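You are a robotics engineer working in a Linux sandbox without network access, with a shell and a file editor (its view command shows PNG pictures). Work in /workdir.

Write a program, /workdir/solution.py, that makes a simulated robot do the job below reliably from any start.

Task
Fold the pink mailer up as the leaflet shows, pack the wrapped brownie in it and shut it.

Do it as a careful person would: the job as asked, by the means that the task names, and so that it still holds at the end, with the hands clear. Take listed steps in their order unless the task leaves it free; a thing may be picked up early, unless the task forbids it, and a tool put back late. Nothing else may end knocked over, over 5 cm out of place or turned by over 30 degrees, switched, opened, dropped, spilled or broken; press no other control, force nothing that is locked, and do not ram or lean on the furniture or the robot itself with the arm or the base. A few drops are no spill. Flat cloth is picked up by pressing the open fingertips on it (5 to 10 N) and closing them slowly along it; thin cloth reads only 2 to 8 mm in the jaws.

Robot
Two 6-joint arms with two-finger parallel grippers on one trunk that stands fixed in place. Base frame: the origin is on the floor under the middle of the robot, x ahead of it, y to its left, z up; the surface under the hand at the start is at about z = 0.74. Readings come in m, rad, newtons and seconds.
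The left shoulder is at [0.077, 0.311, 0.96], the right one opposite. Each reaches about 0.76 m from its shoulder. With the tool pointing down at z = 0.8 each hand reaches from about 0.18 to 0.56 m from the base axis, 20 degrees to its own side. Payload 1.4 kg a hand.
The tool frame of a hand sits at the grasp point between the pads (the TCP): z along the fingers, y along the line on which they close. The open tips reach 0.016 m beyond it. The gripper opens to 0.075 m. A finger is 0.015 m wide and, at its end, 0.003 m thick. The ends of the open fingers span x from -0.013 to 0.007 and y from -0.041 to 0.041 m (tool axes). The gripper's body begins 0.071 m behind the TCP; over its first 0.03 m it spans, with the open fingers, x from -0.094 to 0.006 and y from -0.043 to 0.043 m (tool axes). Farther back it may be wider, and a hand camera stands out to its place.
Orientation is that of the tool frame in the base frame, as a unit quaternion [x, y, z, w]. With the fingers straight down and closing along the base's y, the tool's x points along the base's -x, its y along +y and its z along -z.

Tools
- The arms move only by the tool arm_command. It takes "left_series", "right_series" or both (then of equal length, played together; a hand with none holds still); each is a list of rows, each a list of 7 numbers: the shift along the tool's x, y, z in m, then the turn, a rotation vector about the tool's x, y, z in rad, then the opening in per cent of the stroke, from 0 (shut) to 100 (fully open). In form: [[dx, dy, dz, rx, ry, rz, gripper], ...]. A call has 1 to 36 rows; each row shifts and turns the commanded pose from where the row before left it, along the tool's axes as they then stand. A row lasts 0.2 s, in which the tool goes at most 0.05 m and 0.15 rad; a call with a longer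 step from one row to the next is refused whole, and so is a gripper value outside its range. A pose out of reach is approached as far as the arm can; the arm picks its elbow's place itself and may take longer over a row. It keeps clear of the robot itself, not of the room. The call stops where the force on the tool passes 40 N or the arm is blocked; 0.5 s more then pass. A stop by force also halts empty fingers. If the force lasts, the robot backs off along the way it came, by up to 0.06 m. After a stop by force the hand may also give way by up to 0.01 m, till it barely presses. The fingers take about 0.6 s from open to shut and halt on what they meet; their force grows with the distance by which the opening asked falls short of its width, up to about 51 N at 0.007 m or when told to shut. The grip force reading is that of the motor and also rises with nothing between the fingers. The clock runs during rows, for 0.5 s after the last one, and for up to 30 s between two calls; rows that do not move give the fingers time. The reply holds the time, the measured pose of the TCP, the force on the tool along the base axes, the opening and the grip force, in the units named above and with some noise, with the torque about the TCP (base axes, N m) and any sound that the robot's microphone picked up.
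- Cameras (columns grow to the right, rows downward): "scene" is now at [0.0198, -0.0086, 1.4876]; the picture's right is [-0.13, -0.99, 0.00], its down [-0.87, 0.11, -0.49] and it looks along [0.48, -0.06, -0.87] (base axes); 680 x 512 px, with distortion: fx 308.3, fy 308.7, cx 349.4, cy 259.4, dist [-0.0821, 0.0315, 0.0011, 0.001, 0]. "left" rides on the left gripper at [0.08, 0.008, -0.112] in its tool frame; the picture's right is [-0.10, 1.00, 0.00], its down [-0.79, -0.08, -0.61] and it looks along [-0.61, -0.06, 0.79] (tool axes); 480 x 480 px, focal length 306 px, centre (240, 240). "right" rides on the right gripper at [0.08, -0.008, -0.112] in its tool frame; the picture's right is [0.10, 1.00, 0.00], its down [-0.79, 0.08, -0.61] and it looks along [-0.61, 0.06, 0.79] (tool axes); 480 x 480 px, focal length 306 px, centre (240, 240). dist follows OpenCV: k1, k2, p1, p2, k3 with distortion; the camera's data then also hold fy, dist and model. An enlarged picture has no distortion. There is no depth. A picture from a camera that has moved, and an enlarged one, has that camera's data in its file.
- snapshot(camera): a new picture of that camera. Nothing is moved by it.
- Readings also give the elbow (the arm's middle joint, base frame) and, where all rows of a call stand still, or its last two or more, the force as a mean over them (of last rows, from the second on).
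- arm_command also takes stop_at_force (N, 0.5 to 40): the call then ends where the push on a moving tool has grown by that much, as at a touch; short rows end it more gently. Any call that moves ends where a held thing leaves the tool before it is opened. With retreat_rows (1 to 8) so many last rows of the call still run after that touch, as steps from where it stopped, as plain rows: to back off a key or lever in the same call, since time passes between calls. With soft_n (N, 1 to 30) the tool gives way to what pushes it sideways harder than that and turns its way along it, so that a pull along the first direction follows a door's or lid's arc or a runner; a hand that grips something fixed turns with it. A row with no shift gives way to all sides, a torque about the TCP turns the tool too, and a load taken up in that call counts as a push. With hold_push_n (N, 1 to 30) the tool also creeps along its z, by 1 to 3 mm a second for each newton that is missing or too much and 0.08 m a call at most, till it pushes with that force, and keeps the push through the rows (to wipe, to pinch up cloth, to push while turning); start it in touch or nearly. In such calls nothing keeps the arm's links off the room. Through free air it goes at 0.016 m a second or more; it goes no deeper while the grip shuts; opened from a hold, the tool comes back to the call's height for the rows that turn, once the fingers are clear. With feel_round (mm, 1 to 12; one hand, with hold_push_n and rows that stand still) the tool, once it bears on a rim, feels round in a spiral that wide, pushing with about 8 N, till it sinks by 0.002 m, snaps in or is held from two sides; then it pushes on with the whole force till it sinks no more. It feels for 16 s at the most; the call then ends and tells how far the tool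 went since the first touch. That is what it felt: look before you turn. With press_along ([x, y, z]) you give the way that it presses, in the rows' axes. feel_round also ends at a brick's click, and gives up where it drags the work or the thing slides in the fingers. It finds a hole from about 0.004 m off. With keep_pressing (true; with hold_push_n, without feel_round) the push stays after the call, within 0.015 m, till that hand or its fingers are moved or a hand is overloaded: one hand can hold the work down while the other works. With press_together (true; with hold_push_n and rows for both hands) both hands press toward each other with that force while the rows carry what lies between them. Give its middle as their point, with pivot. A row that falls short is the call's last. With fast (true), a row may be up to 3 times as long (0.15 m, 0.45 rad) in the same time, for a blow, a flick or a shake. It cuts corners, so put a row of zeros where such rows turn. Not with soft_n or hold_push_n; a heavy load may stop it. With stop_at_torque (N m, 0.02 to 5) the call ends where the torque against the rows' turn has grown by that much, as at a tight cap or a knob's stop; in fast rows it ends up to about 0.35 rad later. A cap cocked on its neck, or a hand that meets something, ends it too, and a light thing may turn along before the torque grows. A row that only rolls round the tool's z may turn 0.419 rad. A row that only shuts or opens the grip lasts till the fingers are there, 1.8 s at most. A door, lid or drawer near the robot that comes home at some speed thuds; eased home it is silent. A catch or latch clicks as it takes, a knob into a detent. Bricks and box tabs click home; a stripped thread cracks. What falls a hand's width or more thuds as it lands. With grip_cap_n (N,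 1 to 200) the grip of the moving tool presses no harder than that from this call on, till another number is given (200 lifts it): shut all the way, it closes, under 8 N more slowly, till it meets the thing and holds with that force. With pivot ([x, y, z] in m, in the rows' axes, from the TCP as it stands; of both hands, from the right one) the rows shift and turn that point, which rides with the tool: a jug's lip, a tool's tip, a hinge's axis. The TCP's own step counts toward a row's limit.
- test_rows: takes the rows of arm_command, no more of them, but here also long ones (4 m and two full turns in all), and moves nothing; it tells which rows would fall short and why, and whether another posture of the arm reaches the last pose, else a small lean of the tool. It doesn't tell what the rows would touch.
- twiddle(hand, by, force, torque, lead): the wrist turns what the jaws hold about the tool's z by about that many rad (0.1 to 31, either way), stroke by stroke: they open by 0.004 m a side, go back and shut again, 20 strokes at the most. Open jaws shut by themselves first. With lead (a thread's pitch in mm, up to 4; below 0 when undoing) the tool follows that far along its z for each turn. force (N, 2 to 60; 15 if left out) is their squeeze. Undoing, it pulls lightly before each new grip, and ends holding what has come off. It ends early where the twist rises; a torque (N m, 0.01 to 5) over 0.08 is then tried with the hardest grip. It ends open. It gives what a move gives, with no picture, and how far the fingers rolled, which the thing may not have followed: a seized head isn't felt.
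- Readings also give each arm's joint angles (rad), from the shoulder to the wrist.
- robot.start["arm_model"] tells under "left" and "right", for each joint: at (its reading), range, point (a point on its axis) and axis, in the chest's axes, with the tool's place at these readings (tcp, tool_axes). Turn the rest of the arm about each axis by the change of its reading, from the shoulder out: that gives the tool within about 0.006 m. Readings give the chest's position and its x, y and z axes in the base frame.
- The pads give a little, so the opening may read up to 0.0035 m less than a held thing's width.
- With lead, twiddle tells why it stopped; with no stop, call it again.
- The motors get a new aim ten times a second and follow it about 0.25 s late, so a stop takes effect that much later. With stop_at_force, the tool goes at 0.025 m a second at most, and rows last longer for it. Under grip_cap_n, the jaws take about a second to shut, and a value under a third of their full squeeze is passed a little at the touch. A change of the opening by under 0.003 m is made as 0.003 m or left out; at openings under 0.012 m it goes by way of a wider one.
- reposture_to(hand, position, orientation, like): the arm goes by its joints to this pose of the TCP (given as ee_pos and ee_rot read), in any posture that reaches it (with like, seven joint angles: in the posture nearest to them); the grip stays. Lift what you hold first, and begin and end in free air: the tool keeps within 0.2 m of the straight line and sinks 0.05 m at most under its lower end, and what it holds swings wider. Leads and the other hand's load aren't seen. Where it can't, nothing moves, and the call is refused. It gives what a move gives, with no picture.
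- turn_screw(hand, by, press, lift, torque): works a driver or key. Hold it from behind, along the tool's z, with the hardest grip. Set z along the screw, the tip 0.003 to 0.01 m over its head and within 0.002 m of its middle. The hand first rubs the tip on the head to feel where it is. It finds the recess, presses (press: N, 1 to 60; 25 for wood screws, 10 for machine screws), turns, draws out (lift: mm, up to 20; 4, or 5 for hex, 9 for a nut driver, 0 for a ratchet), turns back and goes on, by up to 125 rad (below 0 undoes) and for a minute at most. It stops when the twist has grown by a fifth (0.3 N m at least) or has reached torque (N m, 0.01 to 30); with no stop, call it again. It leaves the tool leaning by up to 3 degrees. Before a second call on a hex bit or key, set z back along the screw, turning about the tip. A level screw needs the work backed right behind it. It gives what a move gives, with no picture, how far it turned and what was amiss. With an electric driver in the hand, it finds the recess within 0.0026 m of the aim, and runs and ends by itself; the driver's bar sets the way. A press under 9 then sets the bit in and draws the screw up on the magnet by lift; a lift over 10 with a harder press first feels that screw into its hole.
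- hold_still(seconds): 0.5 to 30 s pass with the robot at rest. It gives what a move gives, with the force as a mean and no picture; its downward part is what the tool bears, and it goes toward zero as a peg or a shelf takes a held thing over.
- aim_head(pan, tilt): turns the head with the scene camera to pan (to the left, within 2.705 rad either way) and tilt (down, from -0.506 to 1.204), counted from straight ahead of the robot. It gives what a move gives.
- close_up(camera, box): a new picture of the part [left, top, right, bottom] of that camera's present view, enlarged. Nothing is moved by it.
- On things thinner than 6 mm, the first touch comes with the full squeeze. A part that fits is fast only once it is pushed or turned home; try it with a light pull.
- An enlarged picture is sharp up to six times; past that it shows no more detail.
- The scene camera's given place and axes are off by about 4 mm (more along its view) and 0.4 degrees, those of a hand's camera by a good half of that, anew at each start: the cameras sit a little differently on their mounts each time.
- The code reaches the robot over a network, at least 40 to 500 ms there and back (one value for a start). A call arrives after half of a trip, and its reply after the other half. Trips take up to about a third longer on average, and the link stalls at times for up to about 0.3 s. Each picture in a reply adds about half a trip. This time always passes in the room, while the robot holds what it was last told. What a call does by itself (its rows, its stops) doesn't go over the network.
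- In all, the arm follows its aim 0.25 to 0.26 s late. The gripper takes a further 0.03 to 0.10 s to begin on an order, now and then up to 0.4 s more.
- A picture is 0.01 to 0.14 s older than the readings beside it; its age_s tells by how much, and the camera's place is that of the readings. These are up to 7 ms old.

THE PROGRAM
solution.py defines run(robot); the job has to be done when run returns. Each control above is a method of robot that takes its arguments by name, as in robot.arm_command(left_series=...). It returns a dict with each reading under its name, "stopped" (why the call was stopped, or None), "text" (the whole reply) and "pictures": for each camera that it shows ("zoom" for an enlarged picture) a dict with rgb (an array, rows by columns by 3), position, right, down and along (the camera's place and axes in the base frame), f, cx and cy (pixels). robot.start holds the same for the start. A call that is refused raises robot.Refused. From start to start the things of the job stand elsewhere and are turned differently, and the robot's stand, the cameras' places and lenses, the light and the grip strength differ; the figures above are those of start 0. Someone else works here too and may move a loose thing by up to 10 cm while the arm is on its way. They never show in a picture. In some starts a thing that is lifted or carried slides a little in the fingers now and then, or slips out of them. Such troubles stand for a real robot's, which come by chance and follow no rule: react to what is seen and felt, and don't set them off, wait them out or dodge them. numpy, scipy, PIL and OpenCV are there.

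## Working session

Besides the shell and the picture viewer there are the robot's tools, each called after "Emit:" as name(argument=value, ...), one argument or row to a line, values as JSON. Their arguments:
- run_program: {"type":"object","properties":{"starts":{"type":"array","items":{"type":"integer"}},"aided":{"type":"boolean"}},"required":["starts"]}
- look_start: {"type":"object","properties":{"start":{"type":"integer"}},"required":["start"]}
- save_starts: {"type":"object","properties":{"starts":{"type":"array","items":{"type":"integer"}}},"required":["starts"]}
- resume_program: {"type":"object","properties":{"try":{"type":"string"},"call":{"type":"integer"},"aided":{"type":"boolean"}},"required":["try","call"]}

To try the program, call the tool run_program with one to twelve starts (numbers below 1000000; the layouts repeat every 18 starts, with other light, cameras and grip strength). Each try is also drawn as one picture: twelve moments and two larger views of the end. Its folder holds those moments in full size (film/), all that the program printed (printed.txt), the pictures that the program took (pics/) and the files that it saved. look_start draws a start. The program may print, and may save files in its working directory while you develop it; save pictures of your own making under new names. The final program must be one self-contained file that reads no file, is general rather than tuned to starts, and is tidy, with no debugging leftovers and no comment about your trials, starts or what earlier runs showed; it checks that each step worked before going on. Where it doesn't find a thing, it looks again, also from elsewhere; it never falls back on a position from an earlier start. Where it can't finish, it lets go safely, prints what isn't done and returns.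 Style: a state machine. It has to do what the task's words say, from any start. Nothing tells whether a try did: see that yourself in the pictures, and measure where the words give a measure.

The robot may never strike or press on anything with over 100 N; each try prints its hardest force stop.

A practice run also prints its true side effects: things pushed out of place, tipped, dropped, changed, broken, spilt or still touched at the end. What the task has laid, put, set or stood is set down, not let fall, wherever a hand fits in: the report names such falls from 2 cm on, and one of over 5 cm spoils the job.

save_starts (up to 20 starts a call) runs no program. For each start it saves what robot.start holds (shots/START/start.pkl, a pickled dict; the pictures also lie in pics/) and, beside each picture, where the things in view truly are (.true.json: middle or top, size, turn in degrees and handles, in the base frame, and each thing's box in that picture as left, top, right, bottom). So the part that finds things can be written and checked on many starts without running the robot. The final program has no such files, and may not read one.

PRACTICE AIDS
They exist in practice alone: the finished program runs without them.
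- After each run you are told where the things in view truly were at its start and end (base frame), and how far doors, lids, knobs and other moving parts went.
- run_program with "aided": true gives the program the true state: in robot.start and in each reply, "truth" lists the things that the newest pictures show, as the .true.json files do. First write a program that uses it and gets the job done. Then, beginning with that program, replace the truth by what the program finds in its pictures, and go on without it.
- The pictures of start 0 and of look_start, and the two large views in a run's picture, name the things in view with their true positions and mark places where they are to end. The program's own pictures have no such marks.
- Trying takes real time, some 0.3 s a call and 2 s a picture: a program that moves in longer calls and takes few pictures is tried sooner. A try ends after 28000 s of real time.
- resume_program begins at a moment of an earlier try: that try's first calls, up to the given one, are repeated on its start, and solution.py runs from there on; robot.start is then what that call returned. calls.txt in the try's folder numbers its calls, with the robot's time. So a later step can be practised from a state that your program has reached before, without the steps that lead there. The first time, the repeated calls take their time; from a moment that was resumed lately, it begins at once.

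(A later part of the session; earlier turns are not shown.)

```bash
cd /workdir && cat dev/exp_base.py && cat dev/e.py && cat dev/hook.py dev/mk.sh
```

```text
DOWN=facing(-Z,-X)
def lean(out=0,fwd=0,spin=0,side=1):
    """tool leaning: body toward own side by out, toward robot by fwd; spin turns camera toward own side"""
    return rot(X*side*out*DEG)@rot(-Y*fwd*DEG)@rot(Z*side*spin*DEG)@DOWN
class Exp:
    def __init__(s,robot):
        s.robot=Spy(robot);s.hands=Hands(s.robot);s.left,s.right=s.hands.both;s.k=0
    def park(s,*arms):
        s.hands.move({a:[Step(shifted(a.goal,Z*max(0,.9-a.goal[2,3])),.03),Step(pose([.27,-.33*a.side,.93],DOWN),.04)] for a in arms})
    def look(s,cam):
        p=Picture(s.robot.snapshot(camera=cam)['pictures'][cam])
        if cam!='scene':a=getattr(s,cam);a.refine(a.q,p.pose@inv(a.mount),30);p.pose=a.camera
        return p
    def shot(s,name,half=.2,at=(0,0,.04)):
        P=s.scene;c=P.project(apply(s.box,at));w=half*P.f[0]/np.linalg.norm(s.box[:3,3]-P.pose[:3,3])
        r=s.robot.close_up(camera='scene',box=[float(c[0]-w),float(c[1]-.75*w),float(c[0]+w),float(c[1]+.75*w)])
        s.k+=1;im=r['pictures']['zoom']['rgb'][...,::-1].copy();cv2.putText(im,name,(5,25),0,.8,(0,255,0),2);cv2.imwrite('s%03d.png'%s.k,im)
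    def find(s):
        s.park(s.left,s.right);p=s.look('scene');x,sc=find_blank(p)
        x,n,nv=fit_rim(p,lambda x:inv(on_table(x))@p.pose,x,[.02,.02,.1],reach=(8,5,3,3));s.box=on_table(x);print('blank',x*[1000,1000,1/DEG],'%.2f'%sc,n,nv);p.rgb=None;s.scene_d=p.__dict__
    @property
    def scene(s):
        p=Picture.__new__(Picture);p.__dict__.update(s.scene_d);return p
    def calibrate(s,at=None,arms=None):
        for a in arms or (s.right,s.left):
            views=[];ends=[[],[]];sd=a.side
            for u,v,h,o,f,sp in[(70,-20,150,10,10,0),(60,20,90,0,0,70),(30,-60,80,10,-15,10),(90,30,70,45,0,0),(40,-70,110,35,35,-20),(-10,0,90,25,0,90),(110,-60,70,50,-10,40),(20,40,100,15,30,30),(0,-50,70,5,0,0),(120,0,90,20,0,-40)]:
                T=(s.box if at is None else at)@pose(np.array([u*sd,v,h])*MM,lean(o,f,sp,sd).T.T);T[:3,:3]=lean(o,f,sp,sd)
                if a.solve(T) is None:print('unreach',u,v);continue
                s.hands.glide({a:[Step(T,.025,100),Step()]});p=s.look(a.name);C=inv(s.box)@p.pose
                place=lambda x:pose(C[:3,3]+x[:3],rot(x[3:])@C[:3,:3])
                x,n,nv=fit_rim(p,place,np.zeros(6),[.01]*3+[.1]*3,hand_mask())
                if n>60 and n>.7*nv:views.append((a.q,a.way,s.box@place(x)));res=a.calibrate(views)
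                for e,sg in zip(ends,(-1,1)):
                    c=finger_end(p,p.project(TIP_CORNER*[1,sg,1],a.mount))
                    if c is not None:e.append(c)
            cs=np.array([np.median(e,0) for e in ends]);r=least_squares(lambda x:(p.project(TIP_CORNER*[[1,-1,1],[1,1,1]]+x,a.mount)-cs).ravel(),np.zeros(3))
            a.tip_from_camera=inv(a.mount)@pose(TIP+r.x);a.goal=a.tip
            print('res',res.std(0)*1000,'tips',[len(e) for e in ends],r.x*1000,'tool',a.terms[12:18]*1000,'off',a.terms[6:12]*1000,'base',a.terms[:6]*1000)
            s.park(a)
    def B(s,u,v,w,R): return s.box@pose(np.array([u,v,w])*MM,rot(Z*np.pi/2)@R)
    def say(s,tag,*arms,box=False):
        print(tag,s.robot.n,*['%s %s miss %s F %s g%.1f'%(a.name[0],apply(inv(s.box),a.tip[:3,3])*1000,s.box[:3,:3].T@(a.tip[:3,3]-a.goal[:3,3])*1000,a.force,a.gap*1000) for a in arms],s.robot.ang().split('|')[1] if not box else s.robot.ang())
    def hold(s,a,u,v,R,g=0,F=10):
        s.hands.move({a:[Step(s.B(u,v,110,R),.03,g)]});s.hands.place({a:[Step(s.B(u,v,12,R),.015)]});s.hands.move({a:[Step(s.B(u,v,2,R),.004),Step(push=-F*Z,rows=2)]})
    def F(s,a,u,v,w,R,g=100,which=None):
        """pose with the lower finger's end at u,v,w"""
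        k=-a.side if which is None else which
        return s.B(u,v,w,R)@pose([0,-k*g*.000375,0])
    def sayf(s,tag,a,which=None,box=False):
        k=-a.side if which is None else which
        p=apply(inv(s.box)@a.tip,[0,k*a.gap/2,0])*1000;m=s.box[:3,:3].T@(a.tip[:3,3]-a.goal[:3,3])*1000
        print(tag,s.robot.n,p,'miss',m,'g%.1f'%(a.gap*1000),s.robot.ang().split('|')[1] if not box else s.robot.ang())
    def at(s,a,p,o,gap=0,x=0):
        """pose with the outer finger's end at box point p (given for the right side)"""
        return s.box@pose(np.array([p[0]*a.side,p[1],p[2]])*MM,rot(Z*np.pi/2)@lean(*o,a.side))@pose([-x*MM,a.side*gap*MM/2,0])
    def vec(s,a,f): return s.box[:3,:3]@(np.array(f,float)*[a.side,1,1])
    def press(s,a,p,o,F=15,g=0,up=80):
        H=s.hands;p=np.array([*p,3.]);H.move({a:[Step(s.at(a,p+Z*up,o),.03,g)]});H.glide({a:[Step(s.at(a,p+Z*8,o),.015)]});H.move({a:[Step(s.at(a,p,o),.004),Step(push=-F*Z,rows=2)]})
    def lift(s,a,d=(0,0,80)):
        s.hands.move({a:[Step(rows=1),Step(shifted(a.goal,s.vec(a,d)*MM),.02)]})
    def sync(s):
        b=s.robot.truth['box'];T=pose([b['centre'][0],b['centre'][1],TABLE_Z],rot(Z*b['yaw']*DEG))
        if not hasattr(s,'off'):s.off=s.box@inv(pose([.341,.004,TABLE_Z],rot(Z*-85*DEG)))
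        s.box=s.off@T
    def A(s,n): return s.robot.truth[n]['now']
def on(name,p,angles): return apply(fold(angles)[name],np.array(p)*MM)*1000
def way(name,d,angles): return fold(angles)[name][:3,:3]@np.array(d,float)
I=np.interp
def scoop(s,a,name,u,v,F=6,Ft=1.1,top=30):
    H=s.hands;o=(10,0,0);n=a.name+' '+name
    H.move({a:[Step(s.at(a,(u+7,v,50),o,75),.03,100)]});H.place({a:[Step(s.at(a,(u+6,v,7),o,75),.012)]})
    H.move({a:[Step(s.at(a,(u+6,v,0),o,75),.003,push=-2*Z,rows=3),Step(s.at(a,(u-2,v,0),o,75),.003,push=s.vec(a,(-2,0,-2))),Step(s.at(a,(u,v,0.5),o,75),.003,push=s.vec(a,(-F,0,-1.5)),rows=3)]});s.sayf('in',a)
    def sc(t):
        an={'right '+name:t};return Step(s.at(a,on('right '+name,(u,v,.5),an),o,75),.01,push=s.vec(a,way('right '+name,(-F*I(t,[15,40],[1,.6]),0,Ft*min(1,t/10)),an)))
    H.move({a:[sc(t) for t in np.linspace(0,top,7)[1:]]});s.sayf('up',a)
    H.move({a:[Step(rows=2),Step(shifted(a.goal,s.vec(a,(15,0,10))*MM),.01)]})
    return s.A(n)
def pinch_front(s,a,u=40,t0=90):
    H=s.hands;o=(38,0,90);v0=-56.5-(t0<80)*12
    H.move({a:[Step(s.at(a,(u+50,v0,95),o),.025,100)]});H.glide({a:[Step(s.at(a,(u,v0,30),o),.015)]})
    H.move({a:[Step(s.at(a,(u,-56.5,30),o),.004,8,rows=6)]});H.place({a:[Step()]});H.move({a:[Step(grip=0,rows=3),Step(push=-6*Z,rows=2)]})
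def unpinch(s,a,u=40):
    s.hands.move({a:[Step(grip=40,rows=3),Step(s.at(a,(u+55,-60,105),(38,0,90)),.02)]})
def ear(s,a,which,walls,top=165):
    H=s.hands;sv=1 if which=='back' else -1;n='right %s ear'%which
    def st(e,F=1.1,off=-4):
        an={**walls,n:e};o=(I(e,[90,135],[45,15]),I(e,[90,135],[30,45]),I(e,[90,135],[0,30])) if sv>0 else (I(e,[130,165],[60,65]),3,0)
        return Step(s.at(a,on(n,(123,sv*78,off),an),o),.012,0,push=s.vec(a,way(n,(0,0,F),an)))
    e0=s.A(a.name+' %s ear'%which);k=st(e0-22,0);far=shifted(k.pose,s.vec(a,(50,0,25))*MM)
    H.move({a:[Step(shifted(far,s.vec(a,(20,-40*(sv>0),15))*MM),.025,0),Step(far,.02)]});H.glide({a:[k]})
    for T in(np.linspace(e0-22,90,9)[1:],np.linspace(90,top,7)[1:]):
        H.move({a:[st(e,off=I(e,[90,165],[-4,-1])) for e in T]});s.say(which,a)
    s.shot(which)
    H.move({a:[st(e,max(0,e-90)/70) for e in np.linspace(top,70,7)[1:]]});H.move({a:[Step(shifted(a.goal,s.vec(a,(70,0,30))*MM),.02)]});s.say('out',box=True)
def drag(s,x,y=0,yaw=-90,F=14,o=(45,5,0)):
    H=s.hands
    H.move({a:[Step(s.at(a,(175,-10,50),o),.03,0)] for a in H.both});H.glide({a:[Step(s.at(a,(142,-10,11),o),.015)] for a in H.both})
    H.move({a:[Step(s.at(a,(140,-10,3),o),.004),Step(push=-F*Z,rows=2)] for a in H.both})
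    M=on_table([x,y,yaw*DEG]);P={}
    for a in H.both:
        T=M@inv(s.box)@a.goal;f=-F*Z+.38*F*unit(T[:3,3]-a.goal[:3,3]);P[a]=[Step(push=f,rows=2),Step(T,.008,push=f),Step(push=-F*Z,rows=2)]
    H.move(P);H.move({a:[Step(rows=2),Step(shifted(a.goal,s.vec(a,(.03,0,.05))),.02)] for a in H.both});s.sync();s.say('drag',box=True)
def side_step(s,a,t,f,F=1):
    top=I(f,[0,26,113,159,180],[0,13,99,99,70]);an={'right outer':t,'right top':top,'right inner':f-top}
    C=on('right inner',(I(f,[30,90],[185,199]),-5,-1.5),an);O=np.array([90.5,-5,37])
    g=np.linalg.norm(C-O);l=min(60,np.degrees(np.arctan2(C[2]-O[2],O[0]-C[0])))
    if f<60:l=I(t,[0,45],[57,60]);g=I(t+f,[40,110],[0,58])
    if l<-4:l=-4;g=90.5+(60-C[2])*.07-C[0]
    C[2]=max(C[2],4);Fn=F*I(f,[10,25,90,150,165],[1.2,3,2.2,2.2,0])
    return Step(s.at(a,C,(l,I(t,[0,60],[0,30]),0),-g),.008,g/.75,push=s.vec(a,Fn*way('right inner',(0,0,1),an)*[I(f,[90,115],[1,0]),1,1]-Z*I(f,[105,120,150,162],[0,3,3,0])))
def side(s,a,b):
    H=s.hands;o=(57,0,0)
    H.move({a:[Step(s.at(a,(235,-25,40),o),.025,0)]})
    T0=b.goal;ax=s.box[:3,1]*-a.side
    H.glide({b:[Step(rows=2),Step(shifted(turn_about(apply(s.box,[-.088*a.side,0,0]),ax*7*DEG)@T0,.003*Z),.004,rows=4)],a:[Step(s.at(a,(228,-35,4),o),.01)]});s.say('tilt',box=True)
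    H.move({a:[Step(s.at(a,(185,-25,4),o),.008)]})
    H.move({b:[Step(T0,.004,rows=4),Step(push=-5*Z,rows=2)]});s.say('down',box=True);s.sync()
    for P in([(t,8*min(1,t/15)) for t in range(0,91,10)]+[(90,f) for f in range(20,91,10)],[(90,f) for f in range(100,151,10)],[(90,f) for f in (156,162,168,174,180,180,180)]):
        H.move({a:[side_step(s,a,*p) for p in P]});s.sayf('roll',a)
def pinch_ears(s,a):
    H=s.hands;t0=s.A('back');n='right back ear'
    def st(t,**k): return Step(s.at(a,on(n,(119,86,1.5),{'back':t,n:90}),(0,45-(92-t)*.7,0)),.006,**k)
    k=st(t0);H.move({a:[Step(k.pose@pose([0,0,-.06]),.025,50)]});H.glide({a:[Step(k.pose,.015)]})
    H.move({a:[Step(grip=0,rows=6)]},grip_cap_n=4);s.say('ear',a)
    H.move({a:[st(t,push=s.vec(a,(0,-.5,-1))) for t in np.linspace(t0,94,5)[1:]]});s.say('set',a)
    o=(0,42,0)
    H.move({a:[Step(grip=25,rows=4),Step(s.at(a,(85.2,15,19),o),.008),Step(rows=2),Step(grip=0,rows=6)]});s.say('both',a)
    H.move({a:[Step(shifted(a.tip,-.003*Z),.004,push=-3*Z,rows=3)]});s.say('drag',a)
    H.move({a:[Step(rows=3)]},grip_cap_n=200);s.say('firm',a);s.shot('ears')
def clear_wing(s,a):
    H=s.hands;o=(35,35,0)
    H.move({a:[Step(s.at(a,(130,0,130),o),.025,0),Step(s.at(a,(116,40,122),o),.02),Step(s.at(a,(114,88,120),o),.008,push=s.vec(a,(0,2,0)))]});s.say('wing',a)
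    H.move({a:[Step(s.at(a,(130,30,122),o),.015),Step(s.at(a,(190,0,90),o),.025)]});s.say('wing',a)
def lock(s,a):
    H=s.hands
    H.move({a:[Step(grip=0,rows=6)]},grip_cap_n=200);s.sayf('pinch',a)
    H.move({a:[Step(grip=26,rows=5),Step(a.tip@pose([0,0,-.075]))]});s.sync()
    o=(25,15,60)
    H.move({a:[Step(s.at(a,(83,0,85),o),grip=0,rows=4)]});H.place({a:[Step(s.at(a,(83,0,68),o),.01)]})
    H.move({a:[Step(s.at(a,(83,0,62),o),.003),Step(push=-9*Z,rows=4)]});s.say('press',a);s.lift(a,(10,0,40))
def pinch_side(s,a):
    H=s.hands;k=s.at(a,(85,5,22),(0,38,0))
    H.move({a:[Step(k@pose([0,0,-.08]),.025,40)]});H.glide({a:[Step(k,.015)]});H.move({a:[Step(grip=0,rows=4),Step(push=-5*Z,rows=2)]},grip_cap_n=200)
def let_go(s,a,g=35):
    s.hands.move({a:[Step(a.tip,rows=2),Step(grip=g,rows=4),Step(a.tip@pose([0,0,-.09]))]})
BOXED={'front':89,'back':90,**{s+' '+n:v for s in('left','right') for n,v in(('front ear',90),('back ear',90),('outer',90),('top',81),('inner',99))}}
def pack(s):
    H=s.hands;a=s.right;b=s.robot.truth['brownie'];B=s.off@pose([*b['centre'][:2],TABLE_Z],rot(Z*(b['yaw']%180)*DEG)@DOWN)
    o=(28,0,90);k=shifted(B@pose([.008,0,0],rot(-Y*28*DEG)),.010*Z);e=s.at(a,(8,-3,13),o);print((inv(k)@s.at(a,(0,0,0),o))[:3,:3])
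    H.move({a:[Step(s.at(a,(230,-10,110),o),.025,100),Step(k@pose([0,0,-.06]),.025)]});H.glide({a:[Step(k,.015)]});H.move({a:[Step(grip=50,rows=8)]},grip_cap_n=4);print('gap',a.gap)
    H.move({a:[Step(shifted(k,.02*Z-.02*Y),.012),Step(s.at(a,(215,-10,40),o),.02),Step(s.at(a,(170,-10,88),o),.02),Step(shifted(e,s.vec(a,(0,-5,75))*MM),.02)]});H.glide({a:[Step(shifted(e,.004*Z),.01)]})
    H.move({a:[Step(e,.003,rows=2),Step(grip=79,rows=5),Step(shifted(e,s.vec(a,(0,-4,70))*MM),.015),Step(s.at(a,(150,-30,110),(20,10,90)),.025)]});print(s.robot.truth['brownie'])
WO=(60,0,90)
def pinch_lid(s,a):
    H=s.hands
    H.move({a:[Step(s.at(a,(170,0,140),(45,0,90)),.025,50),Step(s.at(a,(150,56.5,135),WO),.025)]});H.glide({a:[Step(s.at(a,(50,56.5,115),WO),.015)]});H.move({a:[Step(grip=0,rows=5)]},grip_cap_n=200)
def wing(s,a):
    H=s.hands
    def st(t,F=2.1):
        an={'back':90,'right wing':t};p=on('right wing',(77+I(t,[0,90,150],[39,39,33]),170,0),an);p[1]+=I(t,[0,70,110],[4,2.5,0]);g=max(I(t,[110,140],[70,58.5])-p[1],4)
        return Step(s.at(a,p,WO,-g),.008,g/.75,push=s.vec(a,F*min(1,max(t,0)/12)*way('right wing',(0,0,1),an)*[I(t,[140,165],[1,0]),I(t,[110,135],[1,0]),1]))
    k=st(-12);H.move({a:[Step(s.at(a,(150,60,135),WO),.02,10),Step(s.at(a,(145,72,130),WO),.02)]});H.glide({a:[k]})
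    for T in(np.linspace(0,90,10),np.linspace(100,165,8)):H.move({a:[st(t) for t in T]});s.sayf('wing',a,a.side)
    H.move({a:[Step(grip=0,rows=6)]},grip_cap_n=20);s.say('squeezed',a,box=True);s.shot('wing')
def unwing(s,a):
    H=s.hands
    H.move({a:[Step(s.at(a,(44,60,114),WO,66),.008,88),Step(s.at(a,(100,62,122),WO,66),.012),Step(s.at(a,(150,50,140),WO,66),.02)]},grip_cap_n=200);s.say('unwing',box=True)
def run(robot):
    s,tag=restore(robot,Exp)
    L,R=s.left,s.right;H=s.hands;s.sync();s.expect=BOXED
    let_go(s,L);H.move({L:[Step(s.at(L,(200,-20,130),(30,15,60)),.025)]});s.say('free',box=True);s.sync()
    pack(s);s.say('in',box=True);s.sync();s.shot('in');save(s,'packed')
    pinch_lid(s,L);s.say('lid',L,box=True);s.sync();H.move({R:[Step(s.at(R,(170,0,140),(45,0,90)),.025,10)]})
    del s.expect
    wing(s,R);H.move({L:[Step(grip=12,rows=3),Step(s.at(L,(140,57,135),WO),.02)]});wing(s,L);unwing(s,R);s.shot('wings');save(s,'wings')

# ---- dev hooks
import pickle,glob,os,time
np.set_printoptions(precision=1,suppress=True,linewidth=220)
SHORT={'pink mailer':'box','wrapped brownie':'brownie'}
class Spy:
    def __init__(s,robot): s.r=robot;s.said={};s.start=robot.start;s.Refused=robot.Refused;s.n=0;s.truth={};s.t=robot.start.get('t',0);s.eat(robot.start)
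    def eat(s,r):
        for t in r.get('truth',[]):
            n=t['name'];n=SHORT.get(n,n.replace('pink mailer ','').replace(' wall','').replace('lid wing','wing').replace(' flap',''));s.truth[n]=dict(t,n=s.n)
        s.t=r.get('t',s.t)
    def __getattr__(s,k):
        f=getattr(s.r,k)
        def g(**kw):
            s.n+=1;r=f(**kw);s.eat(r)
            snd=[l for l in r['text'].split('\n') if l.split(':')[0] not in KNOWN and not l.startswith(('left_','right_','right joints','left joints'))] if k=='arm_command' else []
            if snd:print('   >>',s.n,snd)
            return r
        return g
    def box(s):
        T=s.truth;b=T['box'];y=b['yaw']*DEG
        if 'front' in T and 'back' in T and T['front']['n']==s.n==T['back']['n']: pass
        return pose([b['centre'][0],b['centre'][1],TABLE_Z],rot(Z*y))
    def ang(s):
        ab=lambda n:''.join(w[0] for w in n.split()).upper() if ' ' in n else n
        b=s.truth.get('box',{})
        return 'box %s %s %s | '%(b.get('centre'),b.get('yaw'),b.get('tilt'))+' '.join('%s=%.1f%s'%(ab(n),s.truth[n]['now'],'' if s.truth[n]['n']==s.n else '?') for n in NAMES if n in s.truth and 'now' in s.truth[n] and abs(s.truth[n]['now']-s.said.get(n,0))>=1.5 and not s.said.update({n:s.truth[n]['now']}))
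KNOWN={'t','chest position','chest axes','head pan, tilt'}
def flat(o):
    if isinstance(o,(Spy,)):return None
    return o
def save(job,name):
    spy=job.robot;job.robot=job.hands.robot=None
    def enc(o):
        return o
    import __main__
    d=dict(n=spy.n,t=spy.t,truth=spy.truth,job={k:v for k,v in job.__dict__.items() if k not in('hands','robot','left','right') and not isinstance(v,(Picture,Arm)) and not callable(v)},
           arms=[{k:v for k,v in a.__dict__.items() if k!='chain'} for a in job.hands.both],chains=[a.chain.__dict__ for a in job.hands.both],q=job.hands.reply['right_joint angles']+job.hands.reply['left_joint angles'])
    job.robot=job.hands.robot=spy
    pickle.dump(d,open('/workdir/state/%s_%d_%.1f_%d.pkl'%(name,spy.n,spy.t,time.time()*1000%1e9),'wb'));print('== ckpt',name,'call',spy.n,'t',spy.t)
def restore(robot,cls):
    st=robot.start;best=None
    for f in sorted(glob.glob('/workdir/state/*.pkl'),key=os.path.getmtime):
        if abs(float(f.split('_')[-2])-st['t'])>8:continue
        d=pickle.load(open(f,'rb'));e=np.abs(np.array(d['q'])-(st['right_joint angles']+st['left_joint angles'])).max()+.01*abs(d['t']-st['t'])
        if best is None or e<=best[0]:best=(e,f,d)
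    e,f,d=best;print('restored',f,'%.4f'%e)
    job=cls.__new__(cls);job.__dict__.update(d['job']);spy=Spy(robot);spy.n=d['n'];spy.truth={**d['truth']};spy.eat(st)
    H=Hands.__new__(Hands);arms=[]
    for a,c in zip(d['arms'],d['chains']):
        A=Arm.__new__(Arm);A.__dict__.update(a);A.chain=Chain.__new__(Chain);A.chain.__dict__.update(c);arms.append(A)
    H.left,H.right=arms;H.both=tuple(arms);H.robot=spy;H.take(st);job.hands=H;job.robot=spy;job.left,job.right=arms
    return job,os.path.basename(f).rsplit('_',3)[0]
#!/bin/bash
cd /workdir; cat src/[a-e]_*.py dev/hook.py dev/exp_base.py $1 > solution.py; python3 -m py_compile solution.py
```

```bash
cd /workdir && cat src/c_see.py src/d_mailer.py
```

```text
# ---------------------------------------------------------------- pictures

class Picture:
    """A picture with its camera's lens and pose."""

    def __init__(self, data, camera=None):
        self.rgb = np.ascontiguousarray(data["rgb"])
        axes = Rotation.from_matrix(np.c_[data["right"], data["down"], data["along"]]).as_matrix()
        self.pose = pose(data["position"], axes) if camera is None else camera
        self.f = np.array([data["f"], data.get("fy", data["f"])])
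        self.centre = np.array([data["cx"], data["cy"]]) - 0.5
        self.dist = np.array(data["dist"]) if "dist" in data else None

    def project(self, points, camera=None):
        T = self.pose if camera is None else camera
        d = (points - T[:3, 3]) @ T[:3, :3]
        xy = d[..., :2] / np.maximum(d[..., 2:], 1e-3)
        if self.dist is not None:
            k1, k2, p1, p2, k3 = self.dist
            x, y = xy[..., 0], xy[..., 1]
            r = np.minimum(x * x + y * y, 3)
            g = 1 + r * (k1 + r * (k2 + r * k3))
            xy = np.stack([x * g + 2 * p1 * x * y + p2 * (r + 2 * x * x),
                           y * g + p1 * (r + 2 * y * y) + 2 * p2 * x * y], -1)
        return xy * self.f + self.centre


# -------------------------------------------------------------- the mailer
# Its frame: origin on the table under the middle of the floor, x to the right, y to the lid.

TABLE_Z = 0.74
CARD = 0.003


def _panels():
    """name: (parent, point on the crease, axis that folds it up, outline), all in mm on the flat blank."""
    def whole(half):
        return half + [(-u, v) for u, v in half[::-1]]

    def flip(outline, su, sv):
        return [(su * u, sv * v) for u, v in outline][::su * sv]

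    panels = {
        "floor": (None, (0, 0), X, whole([(85.2, -56.5), (88.3, -56.5), (88.3, 56.5), (85.2, 56.5)])),
        "front": ("floor", (0, -56.5), -X, whole([(3.7, -104.6), (7.4, -107.1), (10.4, -114.5), (85.2, -114.5), (85.2, -56.5)])),
        "back": ("floor", (0, 56.5), X, whole([(85.2, 56.5), (85.2, 114.5), (77.2, 114.5)])),
        "lid": ("back", (0, 114.5), X, whole([(77.2, 114.5), (77.2, 116.5), (77.2, 217.3), (77.2, 223.8), (72.2, 223.8)])),
        "tuck": ("lid", (0, 223.8), X, whole([(72.2, 223.8), (72.2, 256), (70.7, 263.6), (66.4, 270.1), (60, 274.5), (52, 276)])),
    }
    ear = [(85.2, 59.6), (134, 59.6), (137.4, 63.2), (137.4, 96.4), (112.6, 110.4), (85.2, 112.5)]
    wing = [(77.2, 116.5), (84.6, 117.6), (92, 121.2), (98.6, 126.8), (112.6, 143), (126, 163.5), (126, 200.4), (77.2, 217.3)]
    outer = [(88.3, -56.5), (93, -57.8), (146.3, -57.8), (146.3, -53.6), (146.3, 53.6), (146.3, 57.8), (93, 57.8), (88.3, 56.5)]
    top = [(146.3, -53.6), (153, -53.4), (153, 53.4), (146.3, 53.6)]
    inner = [(153, -53.4), (209, -51.2), (209, -40), (212, -39), (212, -20), (209, -19),
             (209, 19), (212, 20), (212, 39), (209, 40), (209, 51.2), (153, 53.4)]
    for side, s in (("right", 1), ("left", -1)):
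        panels[side + " front ear"] = ("front", (85.2 * s, 0), -Y * s, flip(ear, s, -1))
        panels[side + " back ear"] = ("back", (85.2 * s, 0), -Y * s, flip(ear, s, 1))
        panels[side + " wing"] = ("lid", (77 * s, 0), -Y * s, flip(wing, s, 1))
        panels[side + " outer"] = ("floor", (88.3 * s, 0), -Y * s, flip(outer, s, 1))
        panels[side + " top"] = (side + " outer", (146.3 * s, 0), -Y * s, flip(top, s, 1))
        panels[side + " inner"] = (side + " top", (153 * s, 0), -Y * s, flip(inner, s, 1))
    return panels


PANELS = _panels()
NAMES = list(PANELS)
SLOTS = [[(a, c), (a, d), (b, d), (b, c)] for a, b in ((79.4, 83.8), (-83.8, -79.4)) for c, d in ((17.8, 41.6), (-41.6, -17.8))]


def fold(angles):
    """Each panel's move from the flat blank, in the mailer's frame, for {name: degrees}."""
    moves = {None: np.eye(4)}
    for name, (parent, (u, v), axis, _) in PANELS.items():
        moves[name] = moves[parent] @ turn_about(np.array([u * MM, v * MM, CARD / 2]), axis * angles.get(name, 0) * DEG)
    return moves


def draw_blank(scale, size, turn):
    """Mask of the flat blank seen from above, its floor's middle in the middle; rows run along -y."""
    mask = np.zeros((size, size), np.uint8)
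    R = rot(Z * turn)[:2, :2]
    for *_, outline in PANELS.values():
        xy = np.array(outline) * MM @ R.T / scale * [1, -1] + size // 2
        cv2.fillPoly(mask, [np.int32(xy * 16)], 1, shift=4)
    return mask


def _rim():
    """Points along the cut edges of the flat blank's upper face, and their outward normals."""
    mask = draw_blank(0.0005, 1200, 0)
    points, normals = [], []
    for outline, hole in [(p[3], False) for p in PANELS.values()] + [(s, True) for s in SLOTS]:
        corners = np.array(outline, float)
        for a, b in zip(corners, np.roll(corners, -1, 0)):
            length = np.linalg.norm(b - a)
            n = np.array([b[1] - a[1], a[0] - b[0]]) / length
            count = int(length / 3)
            for t in (np.arange(count) + 0.5) / max(count, 1):
                p = a + t * (b - a)
                u, v = p + 3.5 * n
                if abs(p[0]) < 210 and (hole or not mask[round(600 - 2 * v), round(600 + 2 * u)]):
                    points.append([*(p * MM), CARD])
                    normals.append([*n, 0])
    return np.array(points), np.array(normals)


RIM, RIM_NORMAL = _rim()


def tints(rgb):
    """Red and blue over green, as parts of the brightness, and the red level."""
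    im = cv2.GaussianBlur(rgb.astype(np.float32), (0, 0), 0.7)
    total = im.sum(2) + 20
    return (im[..., 0] - im[..., 1]) / total, (im[..., 2] - im[..., 1]) / total, np.ascontiguousarray(im[..., 0])


def pinkness(rgb):
    """From 0 to 1, how much each pixel has the card's colour."""
    red, blue, level = tints(rgb)
    likely = (red > 0.07) & (red < 0.2) & (np.abs(blue) < 0.05) & (level > 0.75 * np.percentile(level, 80))
    r0, b0 = (np.median(red[likely]), np.median(blue[likely])) if likely.sum() > 300 else (0.125, 0.012)
    return np.exp(-((red - r0) / (0.5 * r0)) ** 4 - ((blue - b0) / 0.05) ** 4) * np.clip((level - 50) / 30, 0, 1)


def hand_mask():
    """Pixels of a hand camera that its own open gripper leaves free."""
    mask = np.ones((480, 480), np.uint8)
    gripper = [(0, 290), (145, 175), (175, 175), (170, 325), (298, 335), (298, 175), (335, 175), (480, 300), (480, 480), (0, 480)]
    cv2.fillPoly(mask, [np.array(gripper)], 0)
    return mask


def fit_rim(picture, place, x, spread, free=None, reach=(30, 30, 20, 14, 8, 5, 3, 3, 3)):
    """Fit x so that the flat blank's rim falls on the picture's edges; place(x) is the camera in the blank's frame.

    Returns x and the count of rim points that were met, and of those in view.
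    """
    pink, level = pinkness(picture.rgb), tints(picture.rgb)[2]
    free = np.ones(pink.shape, np.uint8) if free is None else free
    x, index = np.array(x, float), np.arange(len(RIM))
    for far in reach:
        camera = place(x)
        at = picture.project(RIM, camera)
        along = picture.project(RIM + 1e-4 * np.cross(Z, RIM_NORMAL), camera) - at
        out = np.c_[along[:, 1], -along[:, 0]] / (np.linalg.norm(along, axis=1)[:, None] + 1e-12)
        out *= np.sign(((picture.project(RIM + 1e-4 * RIM_NORMAL, camera) - at) * out).sum(1))[:, None]
        t = np.arange(-far - 2, far + 2.1, 0.5)
        line = (at[:, None] + t[:, None] * out[:, None]).astype(np.float32)
        profile = cv2.remap(pink if far > 5 else level, line, None, cv2.INTER_LINEAR)
        if far <= 5:
            profile *= 2 / (profile.max(1, keepdims=True) + 1)
        drop = profile[:, :-2] - profile[:, 2:]
        k = np.clip((drop * np.exp(-0.5 * (t[1:-1] / far) ** 2)).argmax(1), 1, drop.shape[1] - 2)
        a, b, c = (drop[index, k + j] for j in (-1, 0, 1))
        offset = t[k + 1] + 0.5 * np.clip(0.5 * (a - c) / np.minimum(a - 2 * b + c, -1e-6), -1, 1)
        in_view = cv2.remap(free, line, None, cv2.INTER_NEAREST).min(1) > 0
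        seen = in_view & (b > 0.08)
        J = np.stack([((picture.project(RIM, place(x + e)) - at) * out).sum(1) / 1e-5 for e in 1e-5 * np.eye(len(x))], 1)
        step = np.zeros(len(x))
        for n in range(8):
            w = seen / (1 + ((offset - J @ step) * (2 + n) / far) ** 2) ** 2
            step = np.linalg.solve((J.T * w) @ J + far * np.diag(np.asarray(spread) ** -2.0), (J.T * w) @ offset)
        x += step
    return x, int((seen & (np.abs(offset - J @ step) < 1.2)).sum()), int(in_view.sum())


def on_table(x):
    return pose([x[0], x[1], TABLE_Z], rot(Z * x[2]))


def table_grid(scale):
    """Points of the table's plane as a picture seen from above: columns along x, rows along -y."""
    gx, gy = np.meshgrid(np.arange(-0.1, 1.0, scale), np.arange(0.8, -0.7, -scale))
    return np.stack([gx, gy, np.full(gx.shape, TABLE_Z)], -1)


def find_blank(picture):
    """Rough x, y and turn of the flat blank in a scene picture, and how well it matches (0 to 1)."""
    scale, size = 0.005, 121
    grid = table_grid(scale)
    pink = cv2.remap(pinkness(picture.rgb), picture.project(grid).astype(np.float32), None, cv2.INTER_LINEAR)
    best = (0, 0, 0, 0)
    for turn in np.arange(-180, 180, 3) * DEG:
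        inside = draw_blank(scale, size, turn)
        around = cv2.dilate(inside, np.ones((9, 9), np.uint8)) - inside
        score = cv2.matchTemplate(pink, (inside / inside.sum() - around / around.sum()).astype(np.float32), cv2.TM_CCORR)
        _, value, _, (col, row) = cv2.minMaxLoc(score)
        best = max(best, (value, *grid[row + size // 2, col + size // 2, :2], turn))
    return np.array(best[1:]), best[0]


def finger_end(picture, near):
    """Pixel of the end of the dark finger that points up near the given pixel, or None."""
    x0, y0 = int(near[0]) - 22, int(near[1]) - 28
    level = picture.rgb[y0:y0 + 64, x0:x0 + 44].max(2).astype(np.float32)
    dark = np.percentile(level[-12:], 10)
    count, labels, stats, _ = cv2.connectedComponentsWithStats((level < dark + 30).astype(np.uint8))
    k = 1 + np.argmax(stats[1:, 4] * (stats[1:, 1] + stats[1:, 3] == len(level)))
    top = stats[k, 1]
    col = int(np.nonzero(labels[top] == k)[0].mean())
    if not (5 <= top < 56 and 8 <= col <= 35):
        return None
    patch = level[top - 4:top + 5, col - 7:col + 8]
    behind = np.median(patch[:2])
    if patch[:2].std() > 8 or behind < dark + 70:
        return None
    cover = np.clip((behind - patch) / (behind - dark), 0, 1)
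    cover[cover < 0.12] = 0
    middle = (cover[4:7] * np.arange(15)).sum() / cover[4:7].sum()
    return np.array([x0 + col - 7 + middle, y0 + top + 4.5 - cover[:, 5:10].sum(0).max()])
```

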